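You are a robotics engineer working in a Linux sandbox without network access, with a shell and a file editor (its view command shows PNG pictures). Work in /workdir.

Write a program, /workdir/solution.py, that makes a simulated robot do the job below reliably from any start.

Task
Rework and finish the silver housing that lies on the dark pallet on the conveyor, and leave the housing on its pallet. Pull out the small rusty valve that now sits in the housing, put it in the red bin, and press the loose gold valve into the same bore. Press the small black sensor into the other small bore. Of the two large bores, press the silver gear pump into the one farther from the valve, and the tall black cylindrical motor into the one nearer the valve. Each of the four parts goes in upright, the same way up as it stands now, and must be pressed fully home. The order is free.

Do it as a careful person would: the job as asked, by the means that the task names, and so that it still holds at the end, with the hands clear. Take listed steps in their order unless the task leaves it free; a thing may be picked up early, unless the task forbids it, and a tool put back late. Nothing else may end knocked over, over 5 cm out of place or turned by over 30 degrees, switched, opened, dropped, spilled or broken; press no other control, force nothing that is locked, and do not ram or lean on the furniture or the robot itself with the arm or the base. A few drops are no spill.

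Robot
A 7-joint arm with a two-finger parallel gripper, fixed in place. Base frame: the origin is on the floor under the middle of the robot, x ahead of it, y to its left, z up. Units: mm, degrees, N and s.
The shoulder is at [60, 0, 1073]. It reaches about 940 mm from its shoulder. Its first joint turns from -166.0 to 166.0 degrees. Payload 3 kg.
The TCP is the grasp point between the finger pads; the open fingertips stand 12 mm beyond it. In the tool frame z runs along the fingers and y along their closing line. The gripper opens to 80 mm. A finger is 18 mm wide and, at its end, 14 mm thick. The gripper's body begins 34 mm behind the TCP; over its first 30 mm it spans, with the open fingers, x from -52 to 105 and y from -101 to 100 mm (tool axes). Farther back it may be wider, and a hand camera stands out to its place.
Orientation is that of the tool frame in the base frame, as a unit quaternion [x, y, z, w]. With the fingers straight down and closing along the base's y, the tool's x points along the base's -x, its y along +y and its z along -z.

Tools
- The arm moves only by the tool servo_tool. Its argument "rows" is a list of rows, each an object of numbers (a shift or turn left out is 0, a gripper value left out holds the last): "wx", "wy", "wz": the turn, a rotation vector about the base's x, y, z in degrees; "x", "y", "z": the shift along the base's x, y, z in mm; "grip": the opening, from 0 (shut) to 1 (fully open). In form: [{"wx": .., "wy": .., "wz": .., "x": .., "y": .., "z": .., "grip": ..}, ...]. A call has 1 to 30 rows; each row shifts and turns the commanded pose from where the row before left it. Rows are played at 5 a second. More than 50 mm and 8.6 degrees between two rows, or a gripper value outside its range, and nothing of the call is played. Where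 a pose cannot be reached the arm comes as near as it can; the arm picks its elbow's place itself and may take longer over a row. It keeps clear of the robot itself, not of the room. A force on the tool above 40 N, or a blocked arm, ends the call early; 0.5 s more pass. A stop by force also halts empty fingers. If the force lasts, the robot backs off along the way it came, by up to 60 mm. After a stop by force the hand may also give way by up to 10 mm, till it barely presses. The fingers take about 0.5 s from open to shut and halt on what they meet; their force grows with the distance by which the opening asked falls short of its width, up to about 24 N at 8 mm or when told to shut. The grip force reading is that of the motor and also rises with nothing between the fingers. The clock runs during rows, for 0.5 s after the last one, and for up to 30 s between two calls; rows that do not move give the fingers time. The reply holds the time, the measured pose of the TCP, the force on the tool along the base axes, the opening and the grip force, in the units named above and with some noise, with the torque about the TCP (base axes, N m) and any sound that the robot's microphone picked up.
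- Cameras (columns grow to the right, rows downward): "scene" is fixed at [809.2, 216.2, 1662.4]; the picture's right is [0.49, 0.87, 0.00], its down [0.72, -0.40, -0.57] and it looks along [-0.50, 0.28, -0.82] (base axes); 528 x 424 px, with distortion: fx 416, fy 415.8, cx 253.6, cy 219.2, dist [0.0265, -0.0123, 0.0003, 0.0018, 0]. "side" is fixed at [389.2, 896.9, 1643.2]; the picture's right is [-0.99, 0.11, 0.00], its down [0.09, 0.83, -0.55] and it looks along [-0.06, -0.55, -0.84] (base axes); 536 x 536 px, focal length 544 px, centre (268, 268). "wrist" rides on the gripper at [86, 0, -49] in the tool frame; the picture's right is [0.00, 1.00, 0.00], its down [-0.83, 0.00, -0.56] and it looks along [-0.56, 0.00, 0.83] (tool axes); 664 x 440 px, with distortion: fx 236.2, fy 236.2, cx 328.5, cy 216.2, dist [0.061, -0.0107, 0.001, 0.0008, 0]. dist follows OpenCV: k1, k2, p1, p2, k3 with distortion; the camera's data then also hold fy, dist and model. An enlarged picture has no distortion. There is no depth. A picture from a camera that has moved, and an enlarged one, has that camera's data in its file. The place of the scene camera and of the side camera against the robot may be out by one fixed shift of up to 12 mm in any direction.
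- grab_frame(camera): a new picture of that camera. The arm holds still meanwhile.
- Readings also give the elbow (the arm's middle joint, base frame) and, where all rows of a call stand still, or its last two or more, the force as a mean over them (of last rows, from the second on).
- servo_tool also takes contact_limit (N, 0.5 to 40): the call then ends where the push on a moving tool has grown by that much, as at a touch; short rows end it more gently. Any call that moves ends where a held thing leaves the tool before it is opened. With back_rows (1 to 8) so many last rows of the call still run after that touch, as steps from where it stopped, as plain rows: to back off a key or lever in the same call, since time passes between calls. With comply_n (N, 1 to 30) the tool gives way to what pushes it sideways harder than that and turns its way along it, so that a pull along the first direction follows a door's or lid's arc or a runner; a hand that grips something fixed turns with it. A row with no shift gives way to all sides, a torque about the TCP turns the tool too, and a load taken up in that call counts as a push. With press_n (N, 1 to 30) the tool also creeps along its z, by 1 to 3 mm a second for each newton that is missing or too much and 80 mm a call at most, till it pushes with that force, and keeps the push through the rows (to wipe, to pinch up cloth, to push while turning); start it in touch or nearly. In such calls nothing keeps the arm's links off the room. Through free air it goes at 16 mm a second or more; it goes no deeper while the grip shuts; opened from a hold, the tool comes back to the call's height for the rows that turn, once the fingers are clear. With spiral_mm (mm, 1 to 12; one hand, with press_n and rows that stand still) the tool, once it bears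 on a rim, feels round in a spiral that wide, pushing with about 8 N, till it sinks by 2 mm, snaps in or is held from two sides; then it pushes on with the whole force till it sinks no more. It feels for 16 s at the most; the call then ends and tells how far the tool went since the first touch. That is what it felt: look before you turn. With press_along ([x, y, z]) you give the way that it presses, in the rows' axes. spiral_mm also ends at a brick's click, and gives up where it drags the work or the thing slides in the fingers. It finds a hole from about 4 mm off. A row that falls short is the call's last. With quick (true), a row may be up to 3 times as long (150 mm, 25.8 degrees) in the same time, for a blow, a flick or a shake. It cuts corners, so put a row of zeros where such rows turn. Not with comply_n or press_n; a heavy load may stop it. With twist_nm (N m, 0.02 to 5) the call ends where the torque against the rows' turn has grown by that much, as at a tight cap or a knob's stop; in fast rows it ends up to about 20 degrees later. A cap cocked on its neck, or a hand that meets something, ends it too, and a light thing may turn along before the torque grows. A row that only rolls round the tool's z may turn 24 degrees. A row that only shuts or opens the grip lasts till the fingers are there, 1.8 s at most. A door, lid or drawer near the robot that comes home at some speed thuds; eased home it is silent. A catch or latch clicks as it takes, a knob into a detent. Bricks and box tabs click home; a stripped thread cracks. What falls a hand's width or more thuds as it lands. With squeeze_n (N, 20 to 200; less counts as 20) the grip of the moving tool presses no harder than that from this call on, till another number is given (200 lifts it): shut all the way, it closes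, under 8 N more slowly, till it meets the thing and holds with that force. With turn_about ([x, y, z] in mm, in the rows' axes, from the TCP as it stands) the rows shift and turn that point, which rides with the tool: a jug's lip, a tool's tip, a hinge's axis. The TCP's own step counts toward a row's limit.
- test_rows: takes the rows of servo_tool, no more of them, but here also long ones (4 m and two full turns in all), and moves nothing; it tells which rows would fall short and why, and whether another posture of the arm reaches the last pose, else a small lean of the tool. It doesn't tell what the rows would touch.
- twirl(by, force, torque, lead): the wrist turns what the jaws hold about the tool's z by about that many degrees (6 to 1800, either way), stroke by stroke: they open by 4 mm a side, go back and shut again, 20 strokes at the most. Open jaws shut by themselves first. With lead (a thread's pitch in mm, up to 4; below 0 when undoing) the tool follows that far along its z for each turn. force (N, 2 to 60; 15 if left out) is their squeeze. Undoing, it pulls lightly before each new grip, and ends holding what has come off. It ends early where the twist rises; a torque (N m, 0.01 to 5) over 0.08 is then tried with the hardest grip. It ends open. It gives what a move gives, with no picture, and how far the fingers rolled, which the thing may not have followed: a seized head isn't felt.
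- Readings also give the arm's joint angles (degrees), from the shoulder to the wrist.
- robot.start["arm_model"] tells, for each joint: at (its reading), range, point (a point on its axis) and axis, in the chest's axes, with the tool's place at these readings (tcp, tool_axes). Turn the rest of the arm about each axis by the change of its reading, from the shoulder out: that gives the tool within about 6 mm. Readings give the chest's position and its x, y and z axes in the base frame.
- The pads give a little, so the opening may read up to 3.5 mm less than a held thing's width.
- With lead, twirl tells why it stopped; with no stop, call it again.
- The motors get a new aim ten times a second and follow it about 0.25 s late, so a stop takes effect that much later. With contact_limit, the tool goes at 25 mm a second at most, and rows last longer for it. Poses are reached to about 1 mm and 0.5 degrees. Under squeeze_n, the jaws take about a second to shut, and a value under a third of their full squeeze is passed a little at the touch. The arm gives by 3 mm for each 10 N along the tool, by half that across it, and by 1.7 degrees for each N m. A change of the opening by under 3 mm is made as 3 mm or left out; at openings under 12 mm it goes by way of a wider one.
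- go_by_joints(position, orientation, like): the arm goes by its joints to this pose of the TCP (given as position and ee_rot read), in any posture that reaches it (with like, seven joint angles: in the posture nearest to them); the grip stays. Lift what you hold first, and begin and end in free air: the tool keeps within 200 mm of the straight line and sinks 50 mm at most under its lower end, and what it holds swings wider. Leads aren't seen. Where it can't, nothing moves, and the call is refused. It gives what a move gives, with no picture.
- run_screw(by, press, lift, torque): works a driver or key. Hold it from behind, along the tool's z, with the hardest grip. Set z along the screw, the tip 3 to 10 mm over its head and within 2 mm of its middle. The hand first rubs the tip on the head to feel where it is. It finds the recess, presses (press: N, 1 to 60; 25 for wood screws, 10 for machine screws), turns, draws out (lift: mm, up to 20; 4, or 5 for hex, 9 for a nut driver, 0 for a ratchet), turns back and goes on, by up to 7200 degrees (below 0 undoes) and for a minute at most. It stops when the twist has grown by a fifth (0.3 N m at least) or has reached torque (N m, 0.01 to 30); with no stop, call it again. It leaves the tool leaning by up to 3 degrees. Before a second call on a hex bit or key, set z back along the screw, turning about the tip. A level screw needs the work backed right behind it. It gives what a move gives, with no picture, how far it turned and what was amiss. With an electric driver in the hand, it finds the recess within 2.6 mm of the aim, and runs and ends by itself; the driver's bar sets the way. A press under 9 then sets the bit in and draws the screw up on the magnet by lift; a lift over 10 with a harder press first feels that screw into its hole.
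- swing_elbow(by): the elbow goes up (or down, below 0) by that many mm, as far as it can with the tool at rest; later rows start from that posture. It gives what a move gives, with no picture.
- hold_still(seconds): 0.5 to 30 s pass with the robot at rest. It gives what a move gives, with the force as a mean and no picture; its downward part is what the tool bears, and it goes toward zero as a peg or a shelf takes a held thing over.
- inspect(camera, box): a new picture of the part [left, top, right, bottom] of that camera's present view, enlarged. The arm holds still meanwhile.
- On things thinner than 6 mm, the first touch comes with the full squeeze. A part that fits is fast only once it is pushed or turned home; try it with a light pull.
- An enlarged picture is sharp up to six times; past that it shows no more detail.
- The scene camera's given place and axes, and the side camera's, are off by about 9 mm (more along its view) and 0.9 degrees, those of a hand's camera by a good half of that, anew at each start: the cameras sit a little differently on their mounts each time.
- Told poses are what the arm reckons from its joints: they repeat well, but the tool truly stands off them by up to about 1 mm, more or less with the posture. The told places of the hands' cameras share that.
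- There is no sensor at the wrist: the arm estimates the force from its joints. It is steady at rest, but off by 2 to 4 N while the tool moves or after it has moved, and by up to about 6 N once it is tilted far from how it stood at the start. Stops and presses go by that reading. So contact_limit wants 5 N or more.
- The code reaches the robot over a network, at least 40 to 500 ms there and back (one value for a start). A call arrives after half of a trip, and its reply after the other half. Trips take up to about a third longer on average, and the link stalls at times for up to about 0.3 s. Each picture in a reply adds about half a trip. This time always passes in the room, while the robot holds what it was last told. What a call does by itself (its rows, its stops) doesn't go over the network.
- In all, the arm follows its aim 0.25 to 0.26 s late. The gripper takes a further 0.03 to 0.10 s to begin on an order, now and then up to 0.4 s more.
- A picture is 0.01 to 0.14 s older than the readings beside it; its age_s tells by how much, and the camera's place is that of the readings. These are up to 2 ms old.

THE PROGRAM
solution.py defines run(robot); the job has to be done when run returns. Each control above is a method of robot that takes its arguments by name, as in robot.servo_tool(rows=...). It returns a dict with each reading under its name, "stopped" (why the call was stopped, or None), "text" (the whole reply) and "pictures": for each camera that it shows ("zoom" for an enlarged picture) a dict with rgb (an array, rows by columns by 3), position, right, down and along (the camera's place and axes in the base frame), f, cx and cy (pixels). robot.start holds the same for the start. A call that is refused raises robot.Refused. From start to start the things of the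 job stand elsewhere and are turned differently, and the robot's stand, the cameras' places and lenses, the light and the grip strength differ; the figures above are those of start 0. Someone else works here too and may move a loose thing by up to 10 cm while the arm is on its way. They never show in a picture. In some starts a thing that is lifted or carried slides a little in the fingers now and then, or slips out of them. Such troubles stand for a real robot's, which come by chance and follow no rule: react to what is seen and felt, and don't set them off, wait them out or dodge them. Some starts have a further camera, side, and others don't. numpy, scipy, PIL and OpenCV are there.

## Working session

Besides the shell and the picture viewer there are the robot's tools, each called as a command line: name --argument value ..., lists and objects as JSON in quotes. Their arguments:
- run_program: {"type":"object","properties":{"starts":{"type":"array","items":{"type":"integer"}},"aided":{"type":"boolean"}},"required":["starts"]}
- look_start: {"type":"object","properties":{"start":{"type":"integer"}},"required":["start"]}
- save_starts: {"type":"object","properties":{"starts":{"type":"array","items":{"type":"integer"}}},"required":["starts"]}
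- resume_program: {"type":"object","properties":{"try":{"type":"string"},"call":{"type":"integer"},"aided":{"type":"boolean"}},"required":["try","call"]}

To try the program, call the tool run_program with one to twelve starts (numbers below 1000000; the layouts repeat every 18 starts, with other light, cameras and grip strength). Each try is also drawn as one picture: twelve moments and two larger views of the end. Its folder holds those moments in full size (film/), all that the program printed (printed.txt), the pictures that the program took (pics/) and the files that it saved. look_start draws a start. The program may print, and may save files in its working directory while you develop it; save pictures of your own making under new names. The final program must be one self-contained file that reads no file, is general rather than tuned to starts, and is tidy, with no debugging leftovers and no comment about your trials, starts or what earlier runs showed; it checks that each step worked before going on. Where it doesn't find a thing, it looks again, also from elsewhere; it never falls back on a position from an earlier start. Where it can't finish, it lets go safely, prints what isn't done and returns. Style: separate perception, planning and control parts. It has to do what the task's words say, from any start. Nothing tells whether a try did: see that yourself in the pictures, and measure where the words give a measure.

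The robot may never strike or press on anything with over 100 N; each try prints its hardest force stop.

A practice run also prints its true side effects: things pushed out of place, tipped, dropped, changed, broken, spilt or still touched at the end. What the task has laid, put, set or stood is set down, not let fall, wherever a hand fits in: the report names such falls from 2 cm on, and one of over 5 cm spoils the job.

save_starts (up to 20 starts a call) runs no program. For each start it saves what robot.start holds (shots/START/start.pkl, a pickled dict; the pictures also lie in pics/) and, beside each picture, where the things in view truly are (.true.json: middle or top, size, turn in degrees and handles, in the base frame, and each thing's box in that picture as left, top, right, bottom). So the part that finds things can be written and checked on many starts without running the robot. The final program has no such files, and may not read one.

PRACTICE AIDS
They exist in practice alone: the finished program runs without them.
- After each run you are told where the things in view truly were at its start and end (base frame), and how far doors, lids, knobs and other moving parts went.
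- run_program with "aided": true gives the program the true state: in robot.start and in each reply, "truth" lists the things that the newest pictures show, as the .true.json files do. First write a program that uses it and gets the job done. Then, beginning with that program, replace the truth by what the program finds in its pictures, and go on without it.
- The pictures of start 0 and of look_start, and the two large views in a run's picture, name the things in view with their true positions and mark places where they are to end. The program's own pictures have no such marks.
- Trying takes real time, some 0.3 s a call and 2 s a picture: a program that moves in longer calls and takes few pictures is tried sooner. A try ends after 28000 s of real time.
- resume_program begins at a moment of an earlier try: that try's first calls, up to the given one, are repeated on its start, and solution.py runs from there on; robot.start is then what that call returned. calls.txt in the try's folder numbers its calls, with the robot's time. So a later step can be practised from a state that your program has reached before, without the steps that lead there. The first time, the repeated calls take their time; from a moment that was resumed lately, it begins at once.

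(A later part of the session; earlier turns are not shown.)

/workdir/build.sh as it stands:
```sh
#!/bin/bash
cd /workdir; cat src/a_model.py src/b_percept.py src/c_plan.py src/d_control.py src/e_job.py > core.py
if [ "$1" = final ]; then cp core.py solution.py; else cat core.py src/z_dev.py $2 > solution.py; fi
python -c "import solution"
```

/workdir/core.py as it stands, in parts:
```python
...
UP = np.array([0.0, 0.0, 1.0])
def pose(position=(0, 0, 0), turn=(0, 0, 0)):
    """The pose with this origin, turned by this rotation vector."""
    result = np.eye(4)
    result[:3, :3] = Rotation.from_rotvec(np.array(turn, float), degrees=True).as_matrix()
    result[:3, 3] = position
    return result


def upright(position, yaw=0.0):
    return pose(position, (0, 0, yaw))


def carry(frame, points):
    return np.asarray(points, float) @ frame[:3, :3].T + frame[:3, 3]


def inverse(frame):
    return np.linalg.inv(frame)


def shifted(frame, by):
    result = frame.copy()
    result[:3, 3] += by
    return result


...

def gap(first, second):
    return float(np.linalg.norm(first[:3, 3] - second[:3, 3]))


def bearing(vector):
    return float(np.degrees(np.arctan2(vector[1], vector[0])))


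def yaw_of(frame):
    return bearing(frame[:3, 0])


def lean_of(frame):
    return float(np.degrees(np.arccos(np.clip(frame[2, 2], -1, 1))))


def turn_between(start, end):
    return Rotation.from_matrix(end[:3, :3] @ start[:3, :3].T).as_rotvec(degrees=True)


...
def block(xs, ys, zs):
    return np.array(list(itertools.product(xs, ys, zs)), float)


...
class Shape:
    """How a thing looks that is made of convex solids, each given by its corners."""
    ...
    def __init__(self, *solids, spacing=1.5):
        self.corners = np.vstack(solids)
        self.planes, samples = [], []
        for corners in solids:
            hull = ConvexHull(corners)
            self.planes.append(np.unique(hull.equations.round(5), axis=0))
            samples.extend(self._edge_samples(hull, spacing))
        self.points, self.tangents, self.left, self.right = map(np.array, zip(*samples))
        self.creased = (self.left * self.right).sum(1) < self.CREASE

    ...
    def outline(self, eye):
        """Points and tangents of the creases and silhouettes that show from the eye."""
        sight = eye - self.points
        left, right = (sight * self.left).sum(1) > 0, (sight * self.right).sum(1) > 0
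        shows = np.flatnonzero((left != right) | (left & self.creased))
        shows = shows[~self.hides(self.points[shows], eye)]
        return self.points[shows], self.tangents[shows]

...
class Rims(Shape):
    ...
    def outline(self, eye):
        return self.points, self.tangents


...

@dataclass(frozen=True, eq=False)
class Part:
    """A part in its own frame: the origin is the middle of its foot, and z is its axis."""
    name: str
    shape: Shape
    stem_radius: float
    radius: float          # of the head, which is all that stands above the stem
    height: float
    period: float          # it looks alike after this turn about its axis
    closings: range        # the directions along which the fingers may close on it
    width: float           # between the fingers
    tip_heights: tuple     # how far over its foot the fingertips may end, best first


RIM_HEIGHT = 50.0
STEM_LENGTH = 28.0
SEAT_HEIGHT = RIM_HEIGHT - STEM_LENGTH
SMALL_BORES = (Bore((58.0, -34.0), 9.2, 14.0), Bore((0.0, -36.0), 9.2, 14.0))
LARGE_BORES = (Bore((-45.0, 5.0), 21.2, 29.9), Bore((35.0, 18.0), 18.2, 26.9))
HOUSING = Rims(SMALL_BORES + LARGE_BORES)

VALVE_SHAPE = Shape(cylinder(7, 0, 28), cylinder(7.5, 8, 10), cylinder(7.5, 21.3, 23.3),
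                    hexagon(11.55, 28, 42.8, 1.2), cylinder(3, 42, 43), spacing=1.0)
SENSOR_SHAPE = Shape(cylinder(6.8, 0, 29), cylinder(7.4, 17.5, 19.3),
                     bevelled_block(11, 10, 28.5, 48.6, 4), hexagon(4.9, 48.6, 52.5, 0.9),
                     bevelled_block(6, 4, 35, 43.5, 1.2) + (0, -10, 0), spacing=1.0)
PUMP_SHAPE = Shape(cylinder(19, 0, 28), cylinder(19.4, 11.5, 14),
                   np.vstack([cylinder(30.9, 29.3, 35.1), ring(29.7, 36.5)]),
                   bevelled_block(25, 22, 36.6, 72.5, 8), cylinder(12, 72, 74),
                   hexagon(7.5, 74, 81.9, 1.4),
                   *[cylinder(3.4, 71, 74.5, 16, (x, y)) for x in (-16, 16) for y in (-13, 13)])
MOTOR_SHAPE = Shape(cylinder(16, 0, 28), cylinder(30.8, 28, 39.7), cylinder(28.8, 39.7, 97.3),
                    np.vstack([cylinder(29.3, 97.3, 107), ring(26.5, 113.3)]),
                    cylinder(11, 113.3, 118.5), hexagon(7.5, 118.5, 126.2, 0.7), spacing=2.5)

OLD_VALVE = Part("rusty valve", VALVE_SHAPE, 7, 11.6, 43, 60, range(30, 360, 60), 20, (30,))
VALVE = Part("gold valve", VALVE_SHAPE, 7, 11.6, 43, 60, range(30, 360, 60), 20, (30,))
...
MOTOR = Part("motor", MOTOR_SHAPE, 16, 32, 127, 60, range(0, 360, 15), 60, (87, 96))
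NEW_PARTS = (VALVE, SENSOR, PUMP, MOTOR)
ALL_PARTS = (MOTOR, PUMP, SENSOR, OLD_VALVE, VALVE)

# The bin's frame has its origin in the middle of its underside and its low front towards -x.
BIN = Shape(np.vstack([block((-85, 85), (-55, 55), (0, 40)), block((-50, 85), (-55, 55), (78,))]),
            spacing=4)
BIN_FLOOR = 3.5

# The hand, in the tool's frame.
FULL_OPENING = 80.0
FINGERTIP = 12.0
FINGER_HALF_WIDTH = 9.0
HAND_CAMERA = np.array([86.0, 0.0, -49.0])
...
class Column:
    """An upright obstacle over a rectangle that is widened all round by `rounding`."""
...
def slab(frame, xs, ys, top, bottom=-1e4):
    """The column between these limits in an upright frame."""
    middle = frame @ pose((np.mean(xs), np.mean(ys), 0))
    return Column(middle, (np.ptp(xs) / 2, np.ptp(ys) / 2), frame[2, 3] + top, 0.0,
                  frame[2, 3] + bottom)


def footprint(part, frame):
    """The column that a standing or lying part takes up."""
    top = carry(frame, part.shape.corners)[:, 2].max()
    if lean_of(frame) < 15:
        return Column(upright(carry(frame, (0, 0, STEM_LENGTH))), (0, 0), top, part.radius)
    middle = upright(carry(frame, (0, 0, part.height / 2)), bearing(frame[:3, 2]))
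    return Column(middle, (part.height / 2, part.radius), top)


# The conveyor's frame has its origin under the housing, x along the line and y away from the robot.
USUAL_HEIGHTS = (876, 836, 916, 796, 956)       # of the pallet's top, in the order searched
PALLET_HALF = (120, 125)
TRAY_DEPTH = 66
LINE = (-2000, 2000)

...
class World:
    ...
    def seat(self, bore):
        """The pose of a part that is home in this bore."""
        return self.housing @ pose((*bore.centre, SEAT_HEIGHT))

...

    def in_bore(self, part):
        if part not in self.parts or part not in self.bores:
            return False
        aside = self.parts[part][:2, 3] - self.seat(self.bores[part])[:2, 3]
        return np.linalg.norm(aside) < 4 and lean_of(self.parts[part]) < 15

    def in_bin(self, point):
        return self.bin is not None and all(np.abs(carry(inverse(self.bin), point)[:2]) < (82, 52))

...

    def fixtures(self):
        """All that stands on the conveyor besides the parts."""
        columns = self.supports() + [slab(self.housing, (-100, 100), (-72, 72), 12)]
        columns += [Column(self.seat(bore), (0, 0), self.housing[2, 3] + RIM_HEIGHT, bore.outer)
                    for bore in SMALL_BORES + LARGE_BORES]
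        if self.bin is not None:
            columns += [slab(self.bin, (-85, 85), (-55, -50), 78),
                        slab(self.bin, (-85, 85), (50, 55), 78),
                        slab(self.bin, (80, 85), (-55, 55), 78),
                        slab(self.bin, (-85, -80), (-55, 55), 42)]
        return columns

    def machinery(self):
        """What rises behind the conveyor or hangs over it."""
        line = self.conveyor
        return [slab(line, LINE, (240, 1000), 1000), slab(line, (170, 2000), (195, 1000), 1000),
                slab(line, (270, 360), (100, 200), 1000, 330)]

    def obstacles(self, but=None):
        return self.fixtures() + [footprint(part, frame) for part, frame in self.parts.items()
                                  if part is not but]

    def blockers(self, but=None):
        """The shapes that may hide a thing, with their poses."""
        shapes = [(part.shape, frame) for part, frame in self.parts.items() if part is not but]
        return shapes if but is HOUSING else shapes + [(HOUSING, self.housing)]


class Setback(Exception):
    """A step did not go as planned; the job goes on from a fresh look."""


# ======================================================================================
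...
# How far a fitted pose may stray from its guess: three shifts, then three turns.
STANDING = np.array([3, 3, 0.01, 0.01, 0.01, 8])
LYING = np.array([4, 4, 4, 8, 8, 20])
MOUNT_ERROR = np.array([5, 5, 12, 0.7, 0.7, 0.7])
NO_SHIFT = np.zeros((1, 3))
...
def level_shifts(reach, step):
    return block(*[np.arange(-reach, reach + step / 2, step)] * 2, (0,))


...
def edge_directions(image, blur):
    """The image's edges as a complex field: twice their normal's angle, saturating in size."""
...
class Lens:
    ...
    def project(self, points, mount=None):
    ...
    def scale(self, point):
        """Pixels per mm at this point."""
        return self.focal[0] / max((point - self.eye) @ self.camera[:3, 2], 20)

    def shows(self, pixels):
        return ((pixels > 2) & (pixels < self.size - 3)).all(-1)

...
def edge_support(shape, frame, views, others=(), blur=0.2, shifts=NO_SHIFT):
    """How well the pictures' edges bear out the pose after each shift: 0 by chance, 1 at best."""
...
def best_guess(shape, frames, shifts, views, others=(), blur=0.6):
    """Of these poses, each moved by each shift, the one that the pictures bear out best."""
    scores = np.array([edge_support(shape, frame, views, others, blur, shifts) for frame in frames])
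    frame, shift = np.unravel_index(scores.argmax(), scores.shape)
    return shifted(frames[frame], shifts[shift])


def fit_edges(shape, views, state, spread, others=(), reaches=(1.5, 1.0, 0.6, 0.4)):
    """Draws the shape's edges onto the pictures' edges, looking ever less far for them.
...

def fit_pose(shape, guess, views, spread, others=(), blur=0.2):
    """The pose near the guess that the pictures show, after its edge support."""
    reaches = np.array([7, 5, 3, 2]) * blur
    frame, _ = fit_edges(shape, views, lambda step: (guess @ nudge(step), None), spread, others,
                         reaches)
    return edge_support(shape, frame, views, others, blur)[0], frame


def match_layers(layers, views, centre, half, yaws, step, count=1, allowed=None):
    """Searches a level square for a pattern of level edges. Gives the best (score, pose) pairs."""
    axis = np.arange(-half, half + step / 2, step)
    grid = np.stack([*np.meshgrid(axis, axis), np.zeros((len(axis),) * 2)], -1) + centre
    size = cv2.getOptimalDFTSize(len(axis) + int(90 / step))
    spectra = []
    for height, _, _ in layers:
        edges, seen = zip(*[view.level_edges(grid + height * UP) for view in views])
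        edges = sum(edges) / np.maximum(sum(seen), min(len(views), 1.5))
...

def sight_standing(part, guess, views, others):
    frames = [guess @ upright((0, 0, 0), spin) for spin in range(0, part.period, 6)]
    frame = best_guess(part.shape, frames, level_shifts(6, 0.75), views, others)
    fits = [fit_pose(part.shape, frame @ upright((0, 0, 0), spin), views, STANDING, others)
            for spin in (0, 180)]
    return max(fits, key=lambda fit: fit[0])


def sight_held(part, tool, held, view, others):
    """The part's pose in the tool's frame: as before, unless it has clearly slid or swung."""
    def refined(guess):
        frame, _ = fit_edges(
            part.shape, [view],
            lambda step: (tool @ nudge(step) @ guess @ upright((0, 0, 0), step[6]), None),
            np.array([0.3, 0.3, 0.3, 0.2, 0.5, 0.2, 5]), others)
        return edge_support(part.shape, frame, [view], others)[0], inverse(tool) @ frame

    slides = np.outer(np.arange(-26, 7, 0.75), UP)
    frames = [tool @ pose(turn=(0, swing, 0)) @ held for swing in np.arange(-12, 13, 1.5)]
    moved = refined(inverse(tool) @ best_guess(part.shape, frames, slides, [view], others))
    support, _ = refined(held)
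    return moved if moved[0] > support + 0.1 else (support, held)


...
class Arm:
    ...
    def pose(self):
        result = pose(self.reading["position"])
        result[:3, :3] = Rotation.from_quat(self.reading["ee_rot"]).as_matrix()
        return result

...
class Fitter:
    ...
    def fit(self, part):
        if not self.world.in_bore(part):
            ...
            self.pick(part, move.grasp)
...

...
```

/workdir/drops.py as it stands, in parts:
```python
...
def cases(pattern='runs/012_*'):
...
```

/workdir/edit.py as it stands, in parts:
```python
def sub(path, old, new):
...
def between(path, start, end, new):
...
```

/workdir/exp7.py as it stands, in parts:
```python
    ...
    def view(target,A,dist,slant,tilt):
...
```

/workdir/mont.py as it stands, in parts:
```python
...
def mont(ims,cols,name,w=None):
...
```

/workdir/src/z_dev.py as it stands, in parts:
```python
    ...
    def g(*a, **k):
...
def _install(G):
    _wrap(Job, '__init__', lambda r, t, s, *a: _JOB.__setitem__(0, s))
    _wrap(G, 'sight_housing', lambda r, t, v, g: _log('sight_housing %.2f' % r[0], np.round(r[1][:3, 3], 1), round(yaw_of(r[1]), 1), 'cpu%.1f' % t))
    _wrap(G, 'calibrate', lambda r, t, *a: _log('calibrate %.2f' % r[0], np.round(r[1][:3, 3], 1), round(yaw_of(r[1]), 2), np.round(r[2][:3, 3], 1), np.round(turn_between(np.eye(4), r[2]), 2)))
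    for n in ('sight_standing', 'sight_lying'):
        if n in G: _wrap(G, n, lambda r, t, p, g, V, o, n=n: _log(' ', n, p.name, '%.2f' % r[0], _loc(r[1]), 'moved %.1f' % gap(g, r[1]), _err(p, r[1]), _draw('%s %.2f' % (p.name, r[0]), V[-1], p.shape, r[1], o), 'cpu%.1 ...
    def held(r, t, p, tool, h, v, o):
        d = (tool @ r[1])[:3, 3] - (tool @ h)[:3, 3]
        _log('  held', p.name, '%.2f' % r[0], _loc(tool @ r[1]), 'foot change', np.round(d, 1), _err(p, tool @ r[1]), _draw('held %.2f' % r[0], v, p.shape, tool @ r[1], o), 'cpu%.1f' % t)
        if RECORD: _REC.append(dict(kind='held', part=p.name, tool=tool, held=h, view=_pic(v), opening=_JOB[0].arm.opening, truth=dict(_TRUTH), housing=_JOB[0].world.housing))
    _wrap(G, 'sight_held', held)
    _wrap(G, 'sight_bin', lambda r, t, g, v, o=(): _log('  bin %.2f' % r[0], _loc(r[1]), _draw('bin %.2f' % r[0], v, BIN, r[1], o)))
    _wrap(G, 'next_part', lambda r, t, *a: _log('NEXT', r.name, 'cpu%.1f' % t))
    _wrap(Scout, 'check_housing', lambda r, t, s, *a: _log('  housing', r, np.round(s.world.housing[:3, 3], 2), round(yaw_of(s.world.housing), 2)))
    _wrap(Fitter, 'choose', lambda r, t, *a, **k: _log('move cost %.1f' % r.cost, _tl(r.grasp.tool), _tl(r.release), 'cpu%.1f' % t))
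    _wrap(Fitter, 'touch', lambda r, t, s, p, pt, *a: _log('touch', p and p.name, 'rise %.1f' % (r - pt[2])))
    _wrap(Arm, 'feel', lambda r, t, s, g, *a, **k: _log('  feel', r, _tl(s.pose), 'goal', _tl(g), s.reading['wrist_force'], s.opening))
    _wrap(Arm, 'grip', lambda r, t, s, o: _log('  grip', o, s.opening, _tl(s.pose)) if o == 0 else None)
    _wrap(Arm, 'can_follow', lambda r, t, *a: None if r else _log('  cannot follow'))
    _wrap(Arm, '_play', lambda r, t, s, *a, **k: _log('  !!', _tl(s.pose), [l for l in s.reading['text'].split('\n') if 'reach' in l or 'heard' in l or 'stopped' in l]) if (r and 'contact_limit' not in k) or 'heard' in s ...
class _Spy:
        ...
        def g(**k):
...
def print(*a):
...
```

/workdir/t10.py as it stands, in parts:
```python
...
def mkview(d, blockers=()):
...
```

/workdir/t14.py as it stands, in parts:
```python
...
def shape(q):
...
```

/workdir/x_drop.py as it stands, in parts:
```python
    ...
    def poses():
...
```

```bash
cd /workdir && export OMP_NUM_THREADS=1; cat edit.py mont.py t9.py; sed -n 1,30p t10.py; python - <<'E'
from drops import *
np.set_printoptions(suppress=True, precision=0)
for s,p,t,w,c,D in cases():
    print(s,p.name,carry(inverse(w.conveyor),t['centre']),t['tilt'],len(c['near']))
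print(t)
E
```

```text
def sub(path, old, new):
    s=open(path).read(); assert s.count(old)==1,(path,old,s.count(old)); open(path,'w').write(s.replace(old,new))
def between(path, start, end, new):
    s=open(path).read(); a=s.index(start); b=s.index(end,a+1) if end else len(s); open(path,'w').write(s[:a]+new+s[b:])
A,B,C,D,E=['src/'+n+'.py' for n in('a_model','b_percept','c_plan','d_control','e_job')]
import cv2,numpy as np
def mont(ims,cols,name,w=None):
    w=w or max(i.shape[1] for i in ims)
    ims=[cv2.resize(i,(w,int(i.shape[0]*w/i.shape[1])),interpolation=cv2.INTER_AREA) for i in ims]
    h=max(i.shape[0] for i in ims)
    ims=[np.pad(i,((0,h-i.shape[0]),(0,0),(0,0))) for i in ims]
    while len(ims)%cols: ims.append(np.zeros_like(ims[0]))
    cv2.imwrite(name,np.vstack([np.hstack(ims[i:i+cols]) for i in range(0,len(ims),cols)])[:,:,::-1])
from core import *
import pickle,json,time,sys
NAMES={OLD_VALVE:'rusty valve with a torn seal',VALVE:'non-return valve',SENSOR:'clutch sensor',PUMP:'gear pump',MOTOR:'pump motor'}
def world_of(st):
    d=pickle.load(open(f'shots/{st}/start.pkl','rb')); seen={}
    for c in d['pictures']:
        for t in json.load(open(f'shots/{st}/pics/000_{c}.true.json'))['things']: seen[t['name']]=t
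    H=np.array(seen['motor bore of housing four four one six']['top'])-[37.5,-12,22]
    w=World(upright(H,-45)); w.assign_bores(SMALL_BORES[0])
    for p,n in NAMES.items():
        t=seen[n]; w.parts[p]=upright([*t['centre'][:2],t['foot_top_z'][0]],t['yaw'])
    t=seen['red reject bin']; w.bin=upright([*t['centre'][:2],810],t['yaw']+90)
    return w,d
def tl(w,f):
    s=tool_state(f); return '[%.0f %.0f %.0f az%.0f t%.0f]'%(*carry(inverse(w.conveyor),s[:3]),*s[3:5])
if __name__=='__main__':
  for st in map(int,sys.argv[1:]):
    w,d=world_of(st); waiting=[OLD_VALVE,*NEW_PARTS]; print('==',st,len(calibration_poses(w)),len(hand_points(80)[0]))
    while waiting:
        t=time.time(); p=next_part(w,waiting); t1=time.time()-t; m=next(job_moves(w,p),None)
        print('  ',p.name,m and (round(m.cost,1),tl(w,m.grasp.tool),tl(w,m.release)),round(t1,1))
        waiting.remove(p); w.parts[p]=m.target
import sys, pickle, numpy as np, cv2
from core import *
import core
from mont import mont
np.set_printoptions(suppress=True, precision=1)
PARTS={p.name:p for p in ALL_PARTS}
def mkview(d, blockers=()):
    t=d['told']
    pic=dict(rgb=d['rgb'],f=d['focal'][0],fy=d['focal'][1],cx=d['centre'][0],cy=d['centre'][1],dist=d['dist'],right=t[:3,0],down=t[:3,1],along=t[:3,2],position=t[:3,3])
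    return View(pic,d['mount'],blockers)
def draw(view,shape,f,tag='',others=()):
    im=(255*(view.rgb/255)**.7).astype(np.uint8)
    for q in view.outline(shape,f,others)[1]: cv2.circle(im,tuple(np.round(q*16).astype(int).tolist()),14,(255,0,255),-1,cv2.LINE_AA,4)
    cv2.putText(im,tag,(4,22),0,.7,(0,255,0),2); return im
if __name__=='__main__':
    ims=[]
    for run in sys.argv[1:]:
        R=pickle.load(open(f'runs/{run}/rec.pkl','rb')); first={}; n={}
        for r in R:
            p=PARTS[r['part']]; h=first.setdefault(p,r['held']); n[p]=n.get(p,0)+1
            v=mkview(r['view'],[(hand_shape(round(r['opening'])),r['tool'])])
            f=r['tool']@h; o=[(HOUSING,r['housing'])]
            s=[edge_support(p.shape,f,[v],o,b)[0] for b in (.2,.4,.6)]
            sup,h2=sight_held(p,r['tool'],h,v,o)
            print(p.name,np.round(s,2).tolist(),'%.2f'%sup,(r['tool']@h2-f)[:3,3],carry(h2,UP*p.height*.8)-carry(h,UP*p.height*.8),turn_between(h,h2))
            if n[p]==2: ims.append(draw(v,p.shape,f,p.name,o))
    mont(ims,4,'view/held.png',400)
20 rusty valve [259.  17. -57.] 84 3
20 sensor [73. 88. 10.] 90 3
20 gold valve [102. 113.   9.] 84 3
20 motor [-79.  97.  63.] 0 3
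20 gear pump [ 58. 183.  20.] 62 1
23 rusty valve [226. -44. -57.] 84 3
23 gold valve [ 35. -43.  31.] 82 3
23 gear pump [-63. -41.  63.] 0 3
23 sensor [  0. -37.  48.] 0 3
23 motor [440.  21. -38.] 90 3
24 rusty valve [268. -34. -53.] 84 3
24 gold valve [77. 81. 21.] 0 3
24 gear pump [-78. -87.  41.] 0 3
24 motor [-74.  97.  63.] 0 3
24 sensor [ 25. 112.  26.] 0 3
27 rusty valve [124. -28. -45.] 0 3
27 gold valve [77. 62. 21.] 0 3
27 sensor [ 30. -99.  26.] 0 3
27 motor [ 57. 189.  12.] 90 0
27 gear pump [-82. -95.  41.] 0 3
29 rusty valve [ 94. -34.  33.] 0 3
29 gear pump [ 55. 187.  19.] 64 0
29 sensor [ -10. -133.   11.] 90 3
29 motor [-192.  221.   15.] 91 0
29 gold valve [109.  82.   9.] 84 3
30 rusty valve [373. -41. -53.] 84 3
30 gear pump [-81. -93.  41.] 0 3
30 gold valve [75. 62. 21.] 0 3
30 motor [-175.  263.   13.] 90 0
30 sensor [10. 95. 26.] 0 3
34 rusty valve [384.  33. -53.] 84 3
34 gear pump [-80. -95.  41.] 0 3
34 gold valve [79. 88. 21.] 0 3
34 sensor [  3. 107.  26.] 0 3
34 motor [-79.  95.  63.] 0 3
35 rusty valve [120. -54. -57.] 84 3
35 sensor [-14.  87.  26.] 0 3
35 gear pump [ -58. -140.   29.] 90 3
35 motor [-81.  97.  63.] 0 2
35 gold valve [65. 87. 21.] 180 3
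{'name': 'non-return valve', 'centre': [539.0, 587.0, 897.0], 'size': [23.0, 20.0, 43.0], 'yaw': -39.0, 'tilt': 180, 'foot_top_z': [876.0, 919.0]}
```

View /workdir/start0/pics/000_side.png

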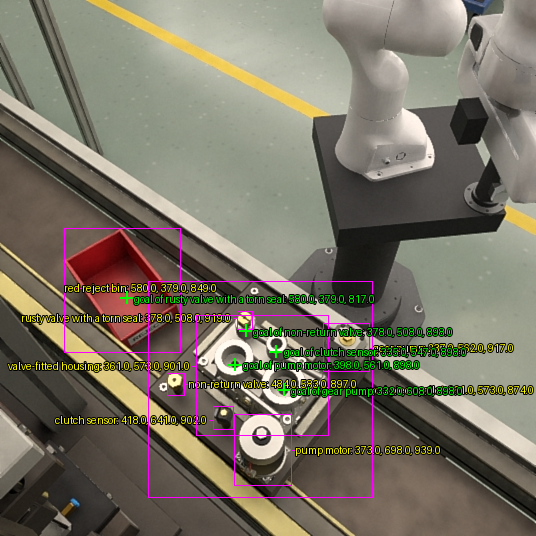

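```bash
cd /workdir && export OMP_NUM_THREADS=1; grep -h "Setback" runs/*/printed.txt | sort | uniq -c | sort -rn | head; ls runs | tr '\n' ' '; ls runs/011_start3; python - <<'E'
from drops import *
from mont import mont
for s,p,t,w,c,D in cases('runs/012_start29'):
    pass
mont([(255*(v['rgb']/255)**.75).astype(np.uint8) for v in c['views'][:4]],2,'view/a.png')
E
```

```text
      1 Setback: the views of the housing do not agree
      1 Setback: the motor is not home
      1 Setback: a move was stopped: stopped in row 7: the held thing left the tool; the commanded pose is now the measured one
      1 Setback: a move was stopped: stopped in row 6: the held thing left the tool; the commanded pose is now the measured one
      1 Setback: a move was stopped: stopped in row 4: the held thing left the tool; the commanded pose is now the measured one
      1 <run_path>.Setback: the views of the housing do not agree
      1 <run_path>.Setback: the arm does not reach where it has to go
      1     raise Setback("the views of the housing do not agree")
      1     raise Setback("the arm does not reach where it has to go")
002_start0 003_start1 004_start0 005_start0 006_start0 006_start1 006_start2 006_start3 006_start4 006_start5 007_start10 007_start11 007_start12 007_start13 007_start14 007_start15 007_start16 007_start17 007_start6 007_start7 007_start8 007_start9 008_start5 009_start2 009_start6 010_start0 010_start1 011_start10 011_start11 011_start12 011_start13 011_start2 011_start3 011_start4 011_start5 011_start6 011_start7 011_start8 011_start9 012_start20 012_start23 012_start24 012_start27 012_start29 012_start30 012_start34 012_start35 013_start9 014_start9 015_start16 calls.txt
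film
film.png
log.txt
ov_001.jpg
ov_002.jpg
ov_003.jpg
ov_004.jpg
ov_005.jpg
ov_006.jpg
ov_007.jpg
ov_008.jpg
ov_009.jpg
ov_010.jpg
ov_011.jpg
ov_012.jpg
ov_013.jpg
ov_014.jpg
ov_015.jpg
ov_016.jpg
ov_017.jpg
ov_018.jpg
ov_019.jpg
ov_020.jpg
ov_021.jpg
ov_022.jpg
ov_023.jpg
ov_024.jpg
ov_025.jpg
ov_026.jpg
ov_027.jpg
ov_028.jpg
ov_029.jpg
ov_030.jpg
ov_031.jpg
ov_032.jpg
ov_033.jpg
ov_034.jpg
ov_035.jpg
ov_036.jpg
ov_037.jpg
ov_038.jpg
ov_039.jpg
ov_040.jpg
ov_041.jpg
ov_042.jpg
ov_043.jpg
ov_044.jpg
ov_045.jpg
ov_046.jpg
ov_047.jpg
ov_048.jpg
ov_049.jpg
ov_050.jpg
ov_051.jpg
ov_052.jpg
ov_053.jpg
ov_054.jpg
ov_055.jpg
ov_056.jpg
ov_057.jpg
ov_058.jpg
ov_059.jpg
ov_060.jpg
ov_061.jpg
ov_062.jpg
ov_063.jpg
ov_064.jpg
ov_065.jpg
ov_066.jpg
ov_067.jpg
ov_068.jpg
ov_069.jpg
ov_070.jpg
ov_071.jpg
ov_072.jpg
ov_073.jpg
ov_074.jpg
ov_075.jpg
ov_076.jpg
ov_077.jpg
ov_078.jpg
ov_079.jpg
ov_080.jpg
ov_081.jpg
ov_082.jpg
ov_083.jpg
ov_084.jpg
pics
printed.txt
rec.pkl
solution.py
```

View /workdir/view/a.png

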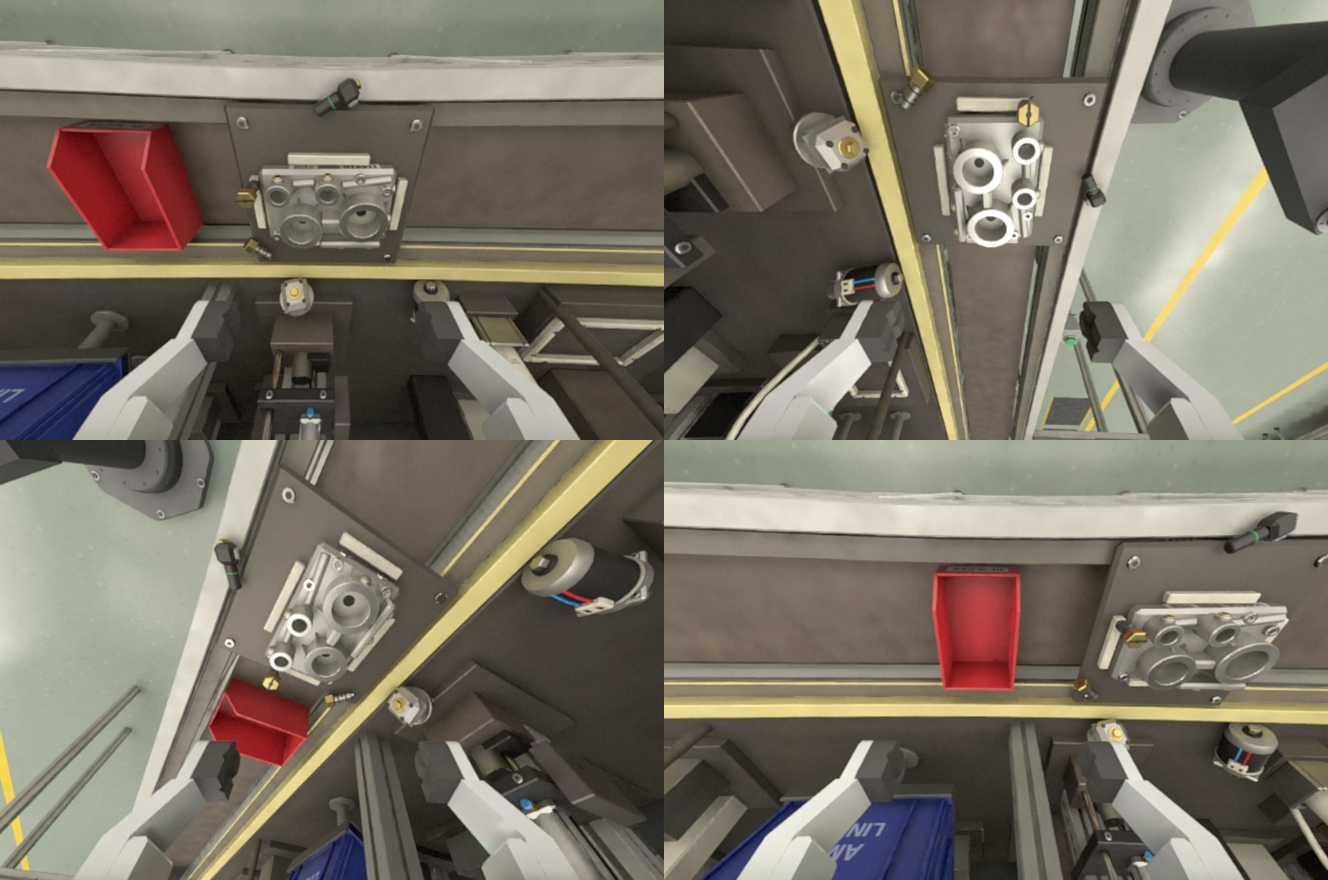

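```bash
cd /workdir && cp -r src src_v1 && python - <<'E'
from edit import *
# ---------------- model
sub(A,'''def gap(first, second):''','''def turned(frame, pivot, turn):
    """The pose turned about this point by this rotation vector."""
    return pose(pivot, turn) @ shifted(frame, -pivot)


def gap(first, second):''')
sub(A,'''def turn_between(start, end):''','''def stands(frame):
    return lean_of(frame) < 6


def turn_between(start, end):''')
sub(A,'''        self.corners = np.vstack(solids)
        self.planes, samples = [], []''','''        self.corners = np.vstack(solids)
        self.middle = UP * self.corners[:, 2].max() / 2
        self.planes, samples = [], []''')
between(A,'@dataclass(frozen=True, eq=False)\nclass Part:','RIM_HEIGHT = 50.0','''@dataclass(frozen=True, eq=False)
class Part:
    """A part in its own frame: the origin is the middle of its foot, and z is its axis."""
    name: str
    shape: Shape
    stem_radius: float
    radius: float          # of the head, which is all that stands above the stem
    height: float
    period: float          # it looks alike after this turn about its axis
    closings: range        # the directions along which the fingers may close on it
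    width: float           # between the fingers
    tip_heights: tuple     # how far over its foot the fingertips may end, best first
    stations: tuple        # where along its axis it may be taken when it lies, best first

    def middle(self, frame):
        return carry(frame, self.shape.middle)

    def corners(self, frame):
        return carry(frame, self.shape.corners)


''')
between(A,'OLD_VALVE = Part(','NEW_PARTS =','''VALVE = Part("gold valve", VALVE_SHAPE, 7, 11.6, 43, 60, range(30, 360, 60), 20, (30,), (38,))
OLD_VALVE = replace(VALVE, name="rusty valve")
SENSOR = Part("sensor", SENSOR_SHAPE, 7, 14, 53, 180, range(0, 360, 90), 21, (30, 36), (40, 44))
PUMP = Part("gear pump", PUMP_SHAPE, 19, 31, 82, 180, range(0, 360, 90), 60, (44, 54), (52, 62))
MOTOR = Part("motor", MOTOR_SHAPE, 16, 32, 127, 60, range(0, 360, 15), 60, (87, 96), (96, 104, 70))
''')
between(A,'# The bin\'s frame has','# The hand, in the tool','''# The bin's frame has its origin in the middle of its underside and its low front towards -x.
BIN_SOLID = np.vstack([block((-85, 85), (-55, 55), (0, 40)), block((-50, 85), (-55, 55), (78,))])
BIN = Shape(BIN_SOLID, spacing=4)
BIN_WALLS = Shape(BIN_SOLID * (1, 0.02, 1) + (0, 52, 0), BIN_SOLID * (1, 0.02, 1) - (0, 52, 0),
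                  block((82, 85), (-55, 55), (0, 78)), block((-85, -82), (-55, 55), (0, 40)),
                  spacing=200)
BIN_FLOOR = 3.5

''')
between(A,'def footprint(part, frame):','# The conveyor\'s frame','''def footprint(part, frame):
    """The column that a standing or fallen part takes up."""
    top = part.corners(frame)[:, 2].max()
    half_length = part.height / 2 * np.linalg.norm(frame[:2, 2])
    if half_length < 0.13 * part.height:
        return Column(upright(part.middle(frame)), (half_length, 0), top, part.radius)
    middle = upright(part.middle(frame), bearing(frame[:3, 2]))
    return Column(middle, (half_length + part.radius * abs(frame[2, 2]), part.radius), top)


''')
sub(A,'PALLET_HALF = (120, 125)','PALLET_HALF = (120, 125)')
between(A,'    def in_bore(self, part):','    def in_bin(self','''    def in_bore(self, part):
        if part not in self.parts or part not in self.bores:
            return False
        foot = self.parts[part][:3, 3] - self.seat(self.bores[part])[:3, 3]
        return (np.linalg.norm(foot[:2]) < 5 and foot[2] < STEM_LENGTH - 5
                and lean_of(self.parts[part]) < 15)

''')
between(A,'    def in_bin(self','    def fixtures(self):','''    def in_bin(self, part):
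        if part not in self.parts or self.bin is None:
            return False
        middle = carry(inverse(self.bin), part.middle(self.parts[part]))
        return all(np.abs(middle) < (82, 52, 40))

    def supports(self):
        """The level tops on which a thing can rest, the pallet first."""
        line = self.conveyor
        x, y = PALLET_HALF
        tops = (((-93, 93), -TRAY_DEPTH), ((-130, -93), -16), ((-163, -130), 0), ((93, 130), -16),
                ((130, 163), 0), ((163, 400), -15))
        return [slab(line, (-x, x), (-y, y), 0), slab(self.housing, (-85, 85), (-55, 55), 24),
                *(slab(line, LINE, across, top) for across, top in tops)]

''')
between(A,'    def machinery(self):','    def obstacles(self','''    def machinery(self):
        """What rises behind the conveyor or hangs over it."""
        line = self.conveyor
        return [slab(line, LINE, (240, 1000), 1000), slab(line, (170, 2000), (195, 1000), 1000),
                slab(line, (270, 360), (100, 200), 1000, 330),
                slab(line, (300, 600), (135, 200), 1000, 70)]

''')
between(A,'    def blockers(self, but=None):','class Setback','''    def blockers(self, but=None):
        """The shapes that may hide a thing, with their poses."""
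        shapes = [(part.shape, frame) for part, frame in self.parts.items() if part is not but]
        if but is HOUSING:
            return shapes
        shapes += [(HOUSING, self.housing), (PALLET, self.conveyor)]
        return shapes if self.bin is None else shapes + [(BIN_WALLS, self.bin)]


''')
sub(A,'TRAY_DEPTH = 66\n','PALLET = Shape(block((-119, 119), (-124, 124), (-16, -2)), spacing=300)\nTRAY_DEPTH = 66\n')

# ---------------- perception
sub(B,'''STANDING = np.array([3, 3, 0.01, 0.01, 0.01, 8])
LYING = np.array([4, 4, 4, 8, 8, 20])
''','''RESTING = np.array([3, 3, 0.01, 0.01, 0.01, 8])
TUMBLED = np.array([4, 4, 4, 10, 10, 10])
''')
between(B,'def fit_pose(shape','def match_layers','''def fit_pose(shape, guess, views, spread, others=(), blur=0.2):
    """The pose near the guess that the pictures show, after its edge support."""
    def state(step):
        return shifted(turned(guess, middle, step[3:]), step[:3]), None

    middle = carry(guess, shape.middle)
    frame, _ = fit_edges(shape, views, state, spread, others, np.array([7, 5, 3, 2]) * blur)
    return edge_support(shape, frame, views, others, blur)[0], frame


''')
between(B,'def sight_standing(part','def sight_held','''def sight_part(part, guess, views, others):
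    """The part's pose if it rests about as guessed, after its edge support."""
    middle = part.middle(guess)
    spins, ends = (range(0, part.period, 6), (0, 180)) if stands(guess) else ((0, -5, 5), (0,))
    frames = [turned(guess, middle, spin * UP) for spin in spins]
    frame = best_guess(part.shape, frames, level_shifts(6, 0.75), views, others)
    fits = [fit_pose(part.shape, turned(frame, part.middle(frame), end * UP), views, RESTING, others)
            for end in ends]
    return max(fits, key=lambda fit: fit[0])


def novelty(before, after, blur):
    """Where a picture differs from an earlier one from the same place, from 0 to 1."""
    near = np.ones((3, 3))
    now = after.smooth - np.median(after.smooth - before.smooth, axis=(0, 1))
    excess = np.maximum(now - cv2.dilate(before.smooth, near), cv2.erode(before.smooth, near) - now)
    return cv2.GaussianBlur((excess.max(2) > 0.1).astype(np.float32), (0, 0), blur)


def spot_changes(part, befores, afters, points):
    """Those of the points at which several pictures have changed, the clearest first."""
    votes = []
    for before, after in zip(befores, afters):
        pixels = after.project(points)
        column, row = np.clip(pixels.round(), 0, after.size - 1).astype(int).T
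        votes.append(novelty(before, after, part.height / 5)[row, column] * after.shows(pixels))
    votes = np.sort(votes, axis=0)
    scores = np.sqrt(votes[-1] * votes[-2]) + votes[:-2].sum(0) / 2
    while scores.max() > 0.1:
        best = points[scores.argmax()]
        yield best
        scores[np.linalg.norm(points - best, axis=1) < part.height / 2 + 15] = 0


def attitudes(part):
    """Poses with the part's middle at the origin that cover all the ways in which it can point."""
    for lean in range(0, 181, 15):
        for heading in np.linspace(0, 360, int(23 * np.sin(np.radians(lean))) + 1, endpoint=False):
            for roll in range(0, part.period, 30):
                yield (pose(turn=heading * UP) @ pose(turn=(0, lean, 0))
                       @ upright(-part.shape.middle, roll))


class Matcher:
    """Scores a pose near a centre in one picture, under many shifts at once."""

    def __init__(self, view, centre, cell, shifts):
        self.view, self.shrink = view, 1 / (cell * view.scale(centre))
        small = cv2.resize(view.tones, None, fx=self.shrink, fy=self.shrink,
                           interpolation=cv2.INTER_AREA)
        self.size = np.array(small.shape[:2]) + 24
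        self.spectrum = fft2(edge_directions(small, 0.8), self.size)
        moved = (view.project(centre + shifts) - view.project(centre)) * self.shrink
        self.cells = tuple((moved.round().astype(int)[:, ::-1] % self.size).T)

    def scores(self, shape, frame):
        _, pixels, normals = self.view.outline(shape, frame)
        kernel = np.zeros(self.size, np.complex64)
        np.add.at(kernel, tuple((pixels * self.shrink).astype(int)[:, ::-1].T),
                  (normals[:, 0] + 1j * normals[:, 1]) ** 2)
        return ifft2(self.spectrum * fft2(kernel).conj()).real[self.cells] / max(len(pixels), 60)


def sight_fallen(part, centre, views, others):
    """The part's pose near this point, however it points, after its edge support."""
    cell, reach = part.height / 32, 20 + part.height / 6
    steps = np.arange(-reach, reach, cell)
    shifts = block(steps, steps, steps[np.abs(steps) < 22])
    matchers = [Matcher(view, centre, cell, shifts) for view in views]
    fits = []
    for attitude in attitudes(part):
        frame = shifted(attitude, centre)
        scores = sum(matcher.scores(part.shape, frame) for matcher in matchers)
        fits.append((scores.max(), shifted(frame, shifts[scores.argmax()])))
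    for kept, blur in ((60, cell / 2), (15, cell / 4), (5, 0.2)):
        fits = [fit_pose(part.shape, frame, views, TUMBLED, others, blur)
                for _, frame in heapq.nlargest(kept, fits, key=lambda fit: fit[0])]
    support, frame = max(fits, key=lambda fit: fit[0])
    if stands(frame):
        frame = upright(part.middle(frame) - part.shape.middle, yaw_of(frame))
    return support, frame


''')
s=open(B).read().replace('STANDING','RESTING'); open(B,'w').write(s)
s=open(E).read().replace('STANDING','RESTING').replace('sight_standing','sight_part'); open(E,'w').write(s)
s=open('src/z_dev.py').read().replace("('sight_standing', 'sight_lying')","('sight_part', 'sight_fallen')").replace("'moved %.1f' % gap(g, r[1])","'moved %.1f' % (gap(g, r[1]) if g.ndim == 2 else -1)"); open('src/z_dev.py','w').write(s)
E
./build.sh dev && cat > t16.py <<'E'
from drops import *
import time,sys,pickle
np.set_printoptions(suppress=True, precision=1)
rng=np.random.default_rng(0); out=[]
for i,(s,p,t,w,c,D) in enumerate(cases()):
    if (t['tilt']<5 and p is not OLD_VALVE) or not c['near'] or i%2!=int(sys.argv[1]): continue
    V=[mkview(v) for v in c['near']]; t0=time.time(); o=w.blockers(but=p)
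    sup,f=sight_fallen(p,np.array(t['centre'])+rng.uniform(-8,8,3),V,o)
    print(s,p.name,len(V),'tilt',t['tilt'],'%.0f'%lean_of(f),'sup %.2f'%sup,p.middle(f)-t['centre'],'%.0fs'%(time.time()-t0),[round(sight_part(p,f,[v],o)[0],2) for v in V],flush=True)
    out.append((i,sup,f))
pickle.dump(out,open(f'fallen{sys.argv[1]}.pkl','wb'))
E
export OMP_NUM_THREADS=1; (python t16.py 0 > p.txt &  python t16.py 1 > s.txt; wait); cat p.txt s.txt | sed 's/np.float64//g'
```

```text
20 rusty valve 3 tilt 84 81 sup 0.51 [-0.3  1.7 -1.4] 8s [(0.58), (0.55), (0.42)]
20 gold valve 3 tilt 84 83 sup 0.59 [-0.2  1.6 -1.1] 8s [(0.58), (0.69), (0.55)]
20 gear pump 1 tilt 62 61 sup 0.75 [0.  0.8 0.2] 6s [(0.75)]
23 gold valve 3 tilt 82 81 sup 0.64 [ 0.4  0.2 -0.5] 8s [(0.55), (0.66), (0.74)]
24 rusty valve 3 tilt 84 84 sup 0.57 [-0.3 -0.4 -0.6] 9s [(0.6), (0.37), (0.6)]
29 rusty valve 3 tilt 0 0 sup 0.71 [ 0.2 -0.8 -0.1] 8s [(0.7), (0.76), (0.73)]
29 sensor 3 tilt 90 90 sup 0.69 [-0.7 -1.2 -0.4] 12s [(0.65), (0.71), (0.71)]
29 gold valve 3 tilt 84 84 sup 0.61 [-0.2 -0.4 -0.4] 6s [(0.62), (0.62), (0.66)]
34 rusty valve 3 tilt 84 84 sup 0.55 [-0.6 -0.7  0.2] 9s [(0.66), (0.54), (0.64)]
20 sensor 3 tilt 90 90 sup 0.70 [-0.1  1.3 -0.8] 12s [(0.68), (0.74), (0.75)]
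23 rusty valve 3 tilt 84 84 sup 0.54 [ 0.7  0.  -0.9] 9s [(0.45), (0.62), (0.63)]
23 motor 3 tilt 90 90 sup 0.68 [-0.3  1.1  1.1] 7s [(0.73), (0.5), (0.83)]
27 rusty valve 3 tilt 0 0 sup 0.72 [ 0.7 -0.1  0.8] 8s [(0.62), (0.74), (0.79)]
30 rusty valve 3 tilt 84 84 sup 0.55 [-0.3 -1.5  0.4] 9s [(0.57), (0.61), (0.73)]
35 rusty valve 3 tilt 84 84 sup 0.53 [-0.3 -1.1 -1.3] 8s [(0.31), (0.6), (0.0)]
35 gear pump 3 tilt 90 90 sup 0.71 [-1.1 -1.  -0.6] 25s [(0.71), (0.7), (0.72)]
35 gold valve 3 tilt 180 180 sup 0.75 [-0.8 -1.3 -0.3] 6s [(0.78), (0.78), (0.76)]
```

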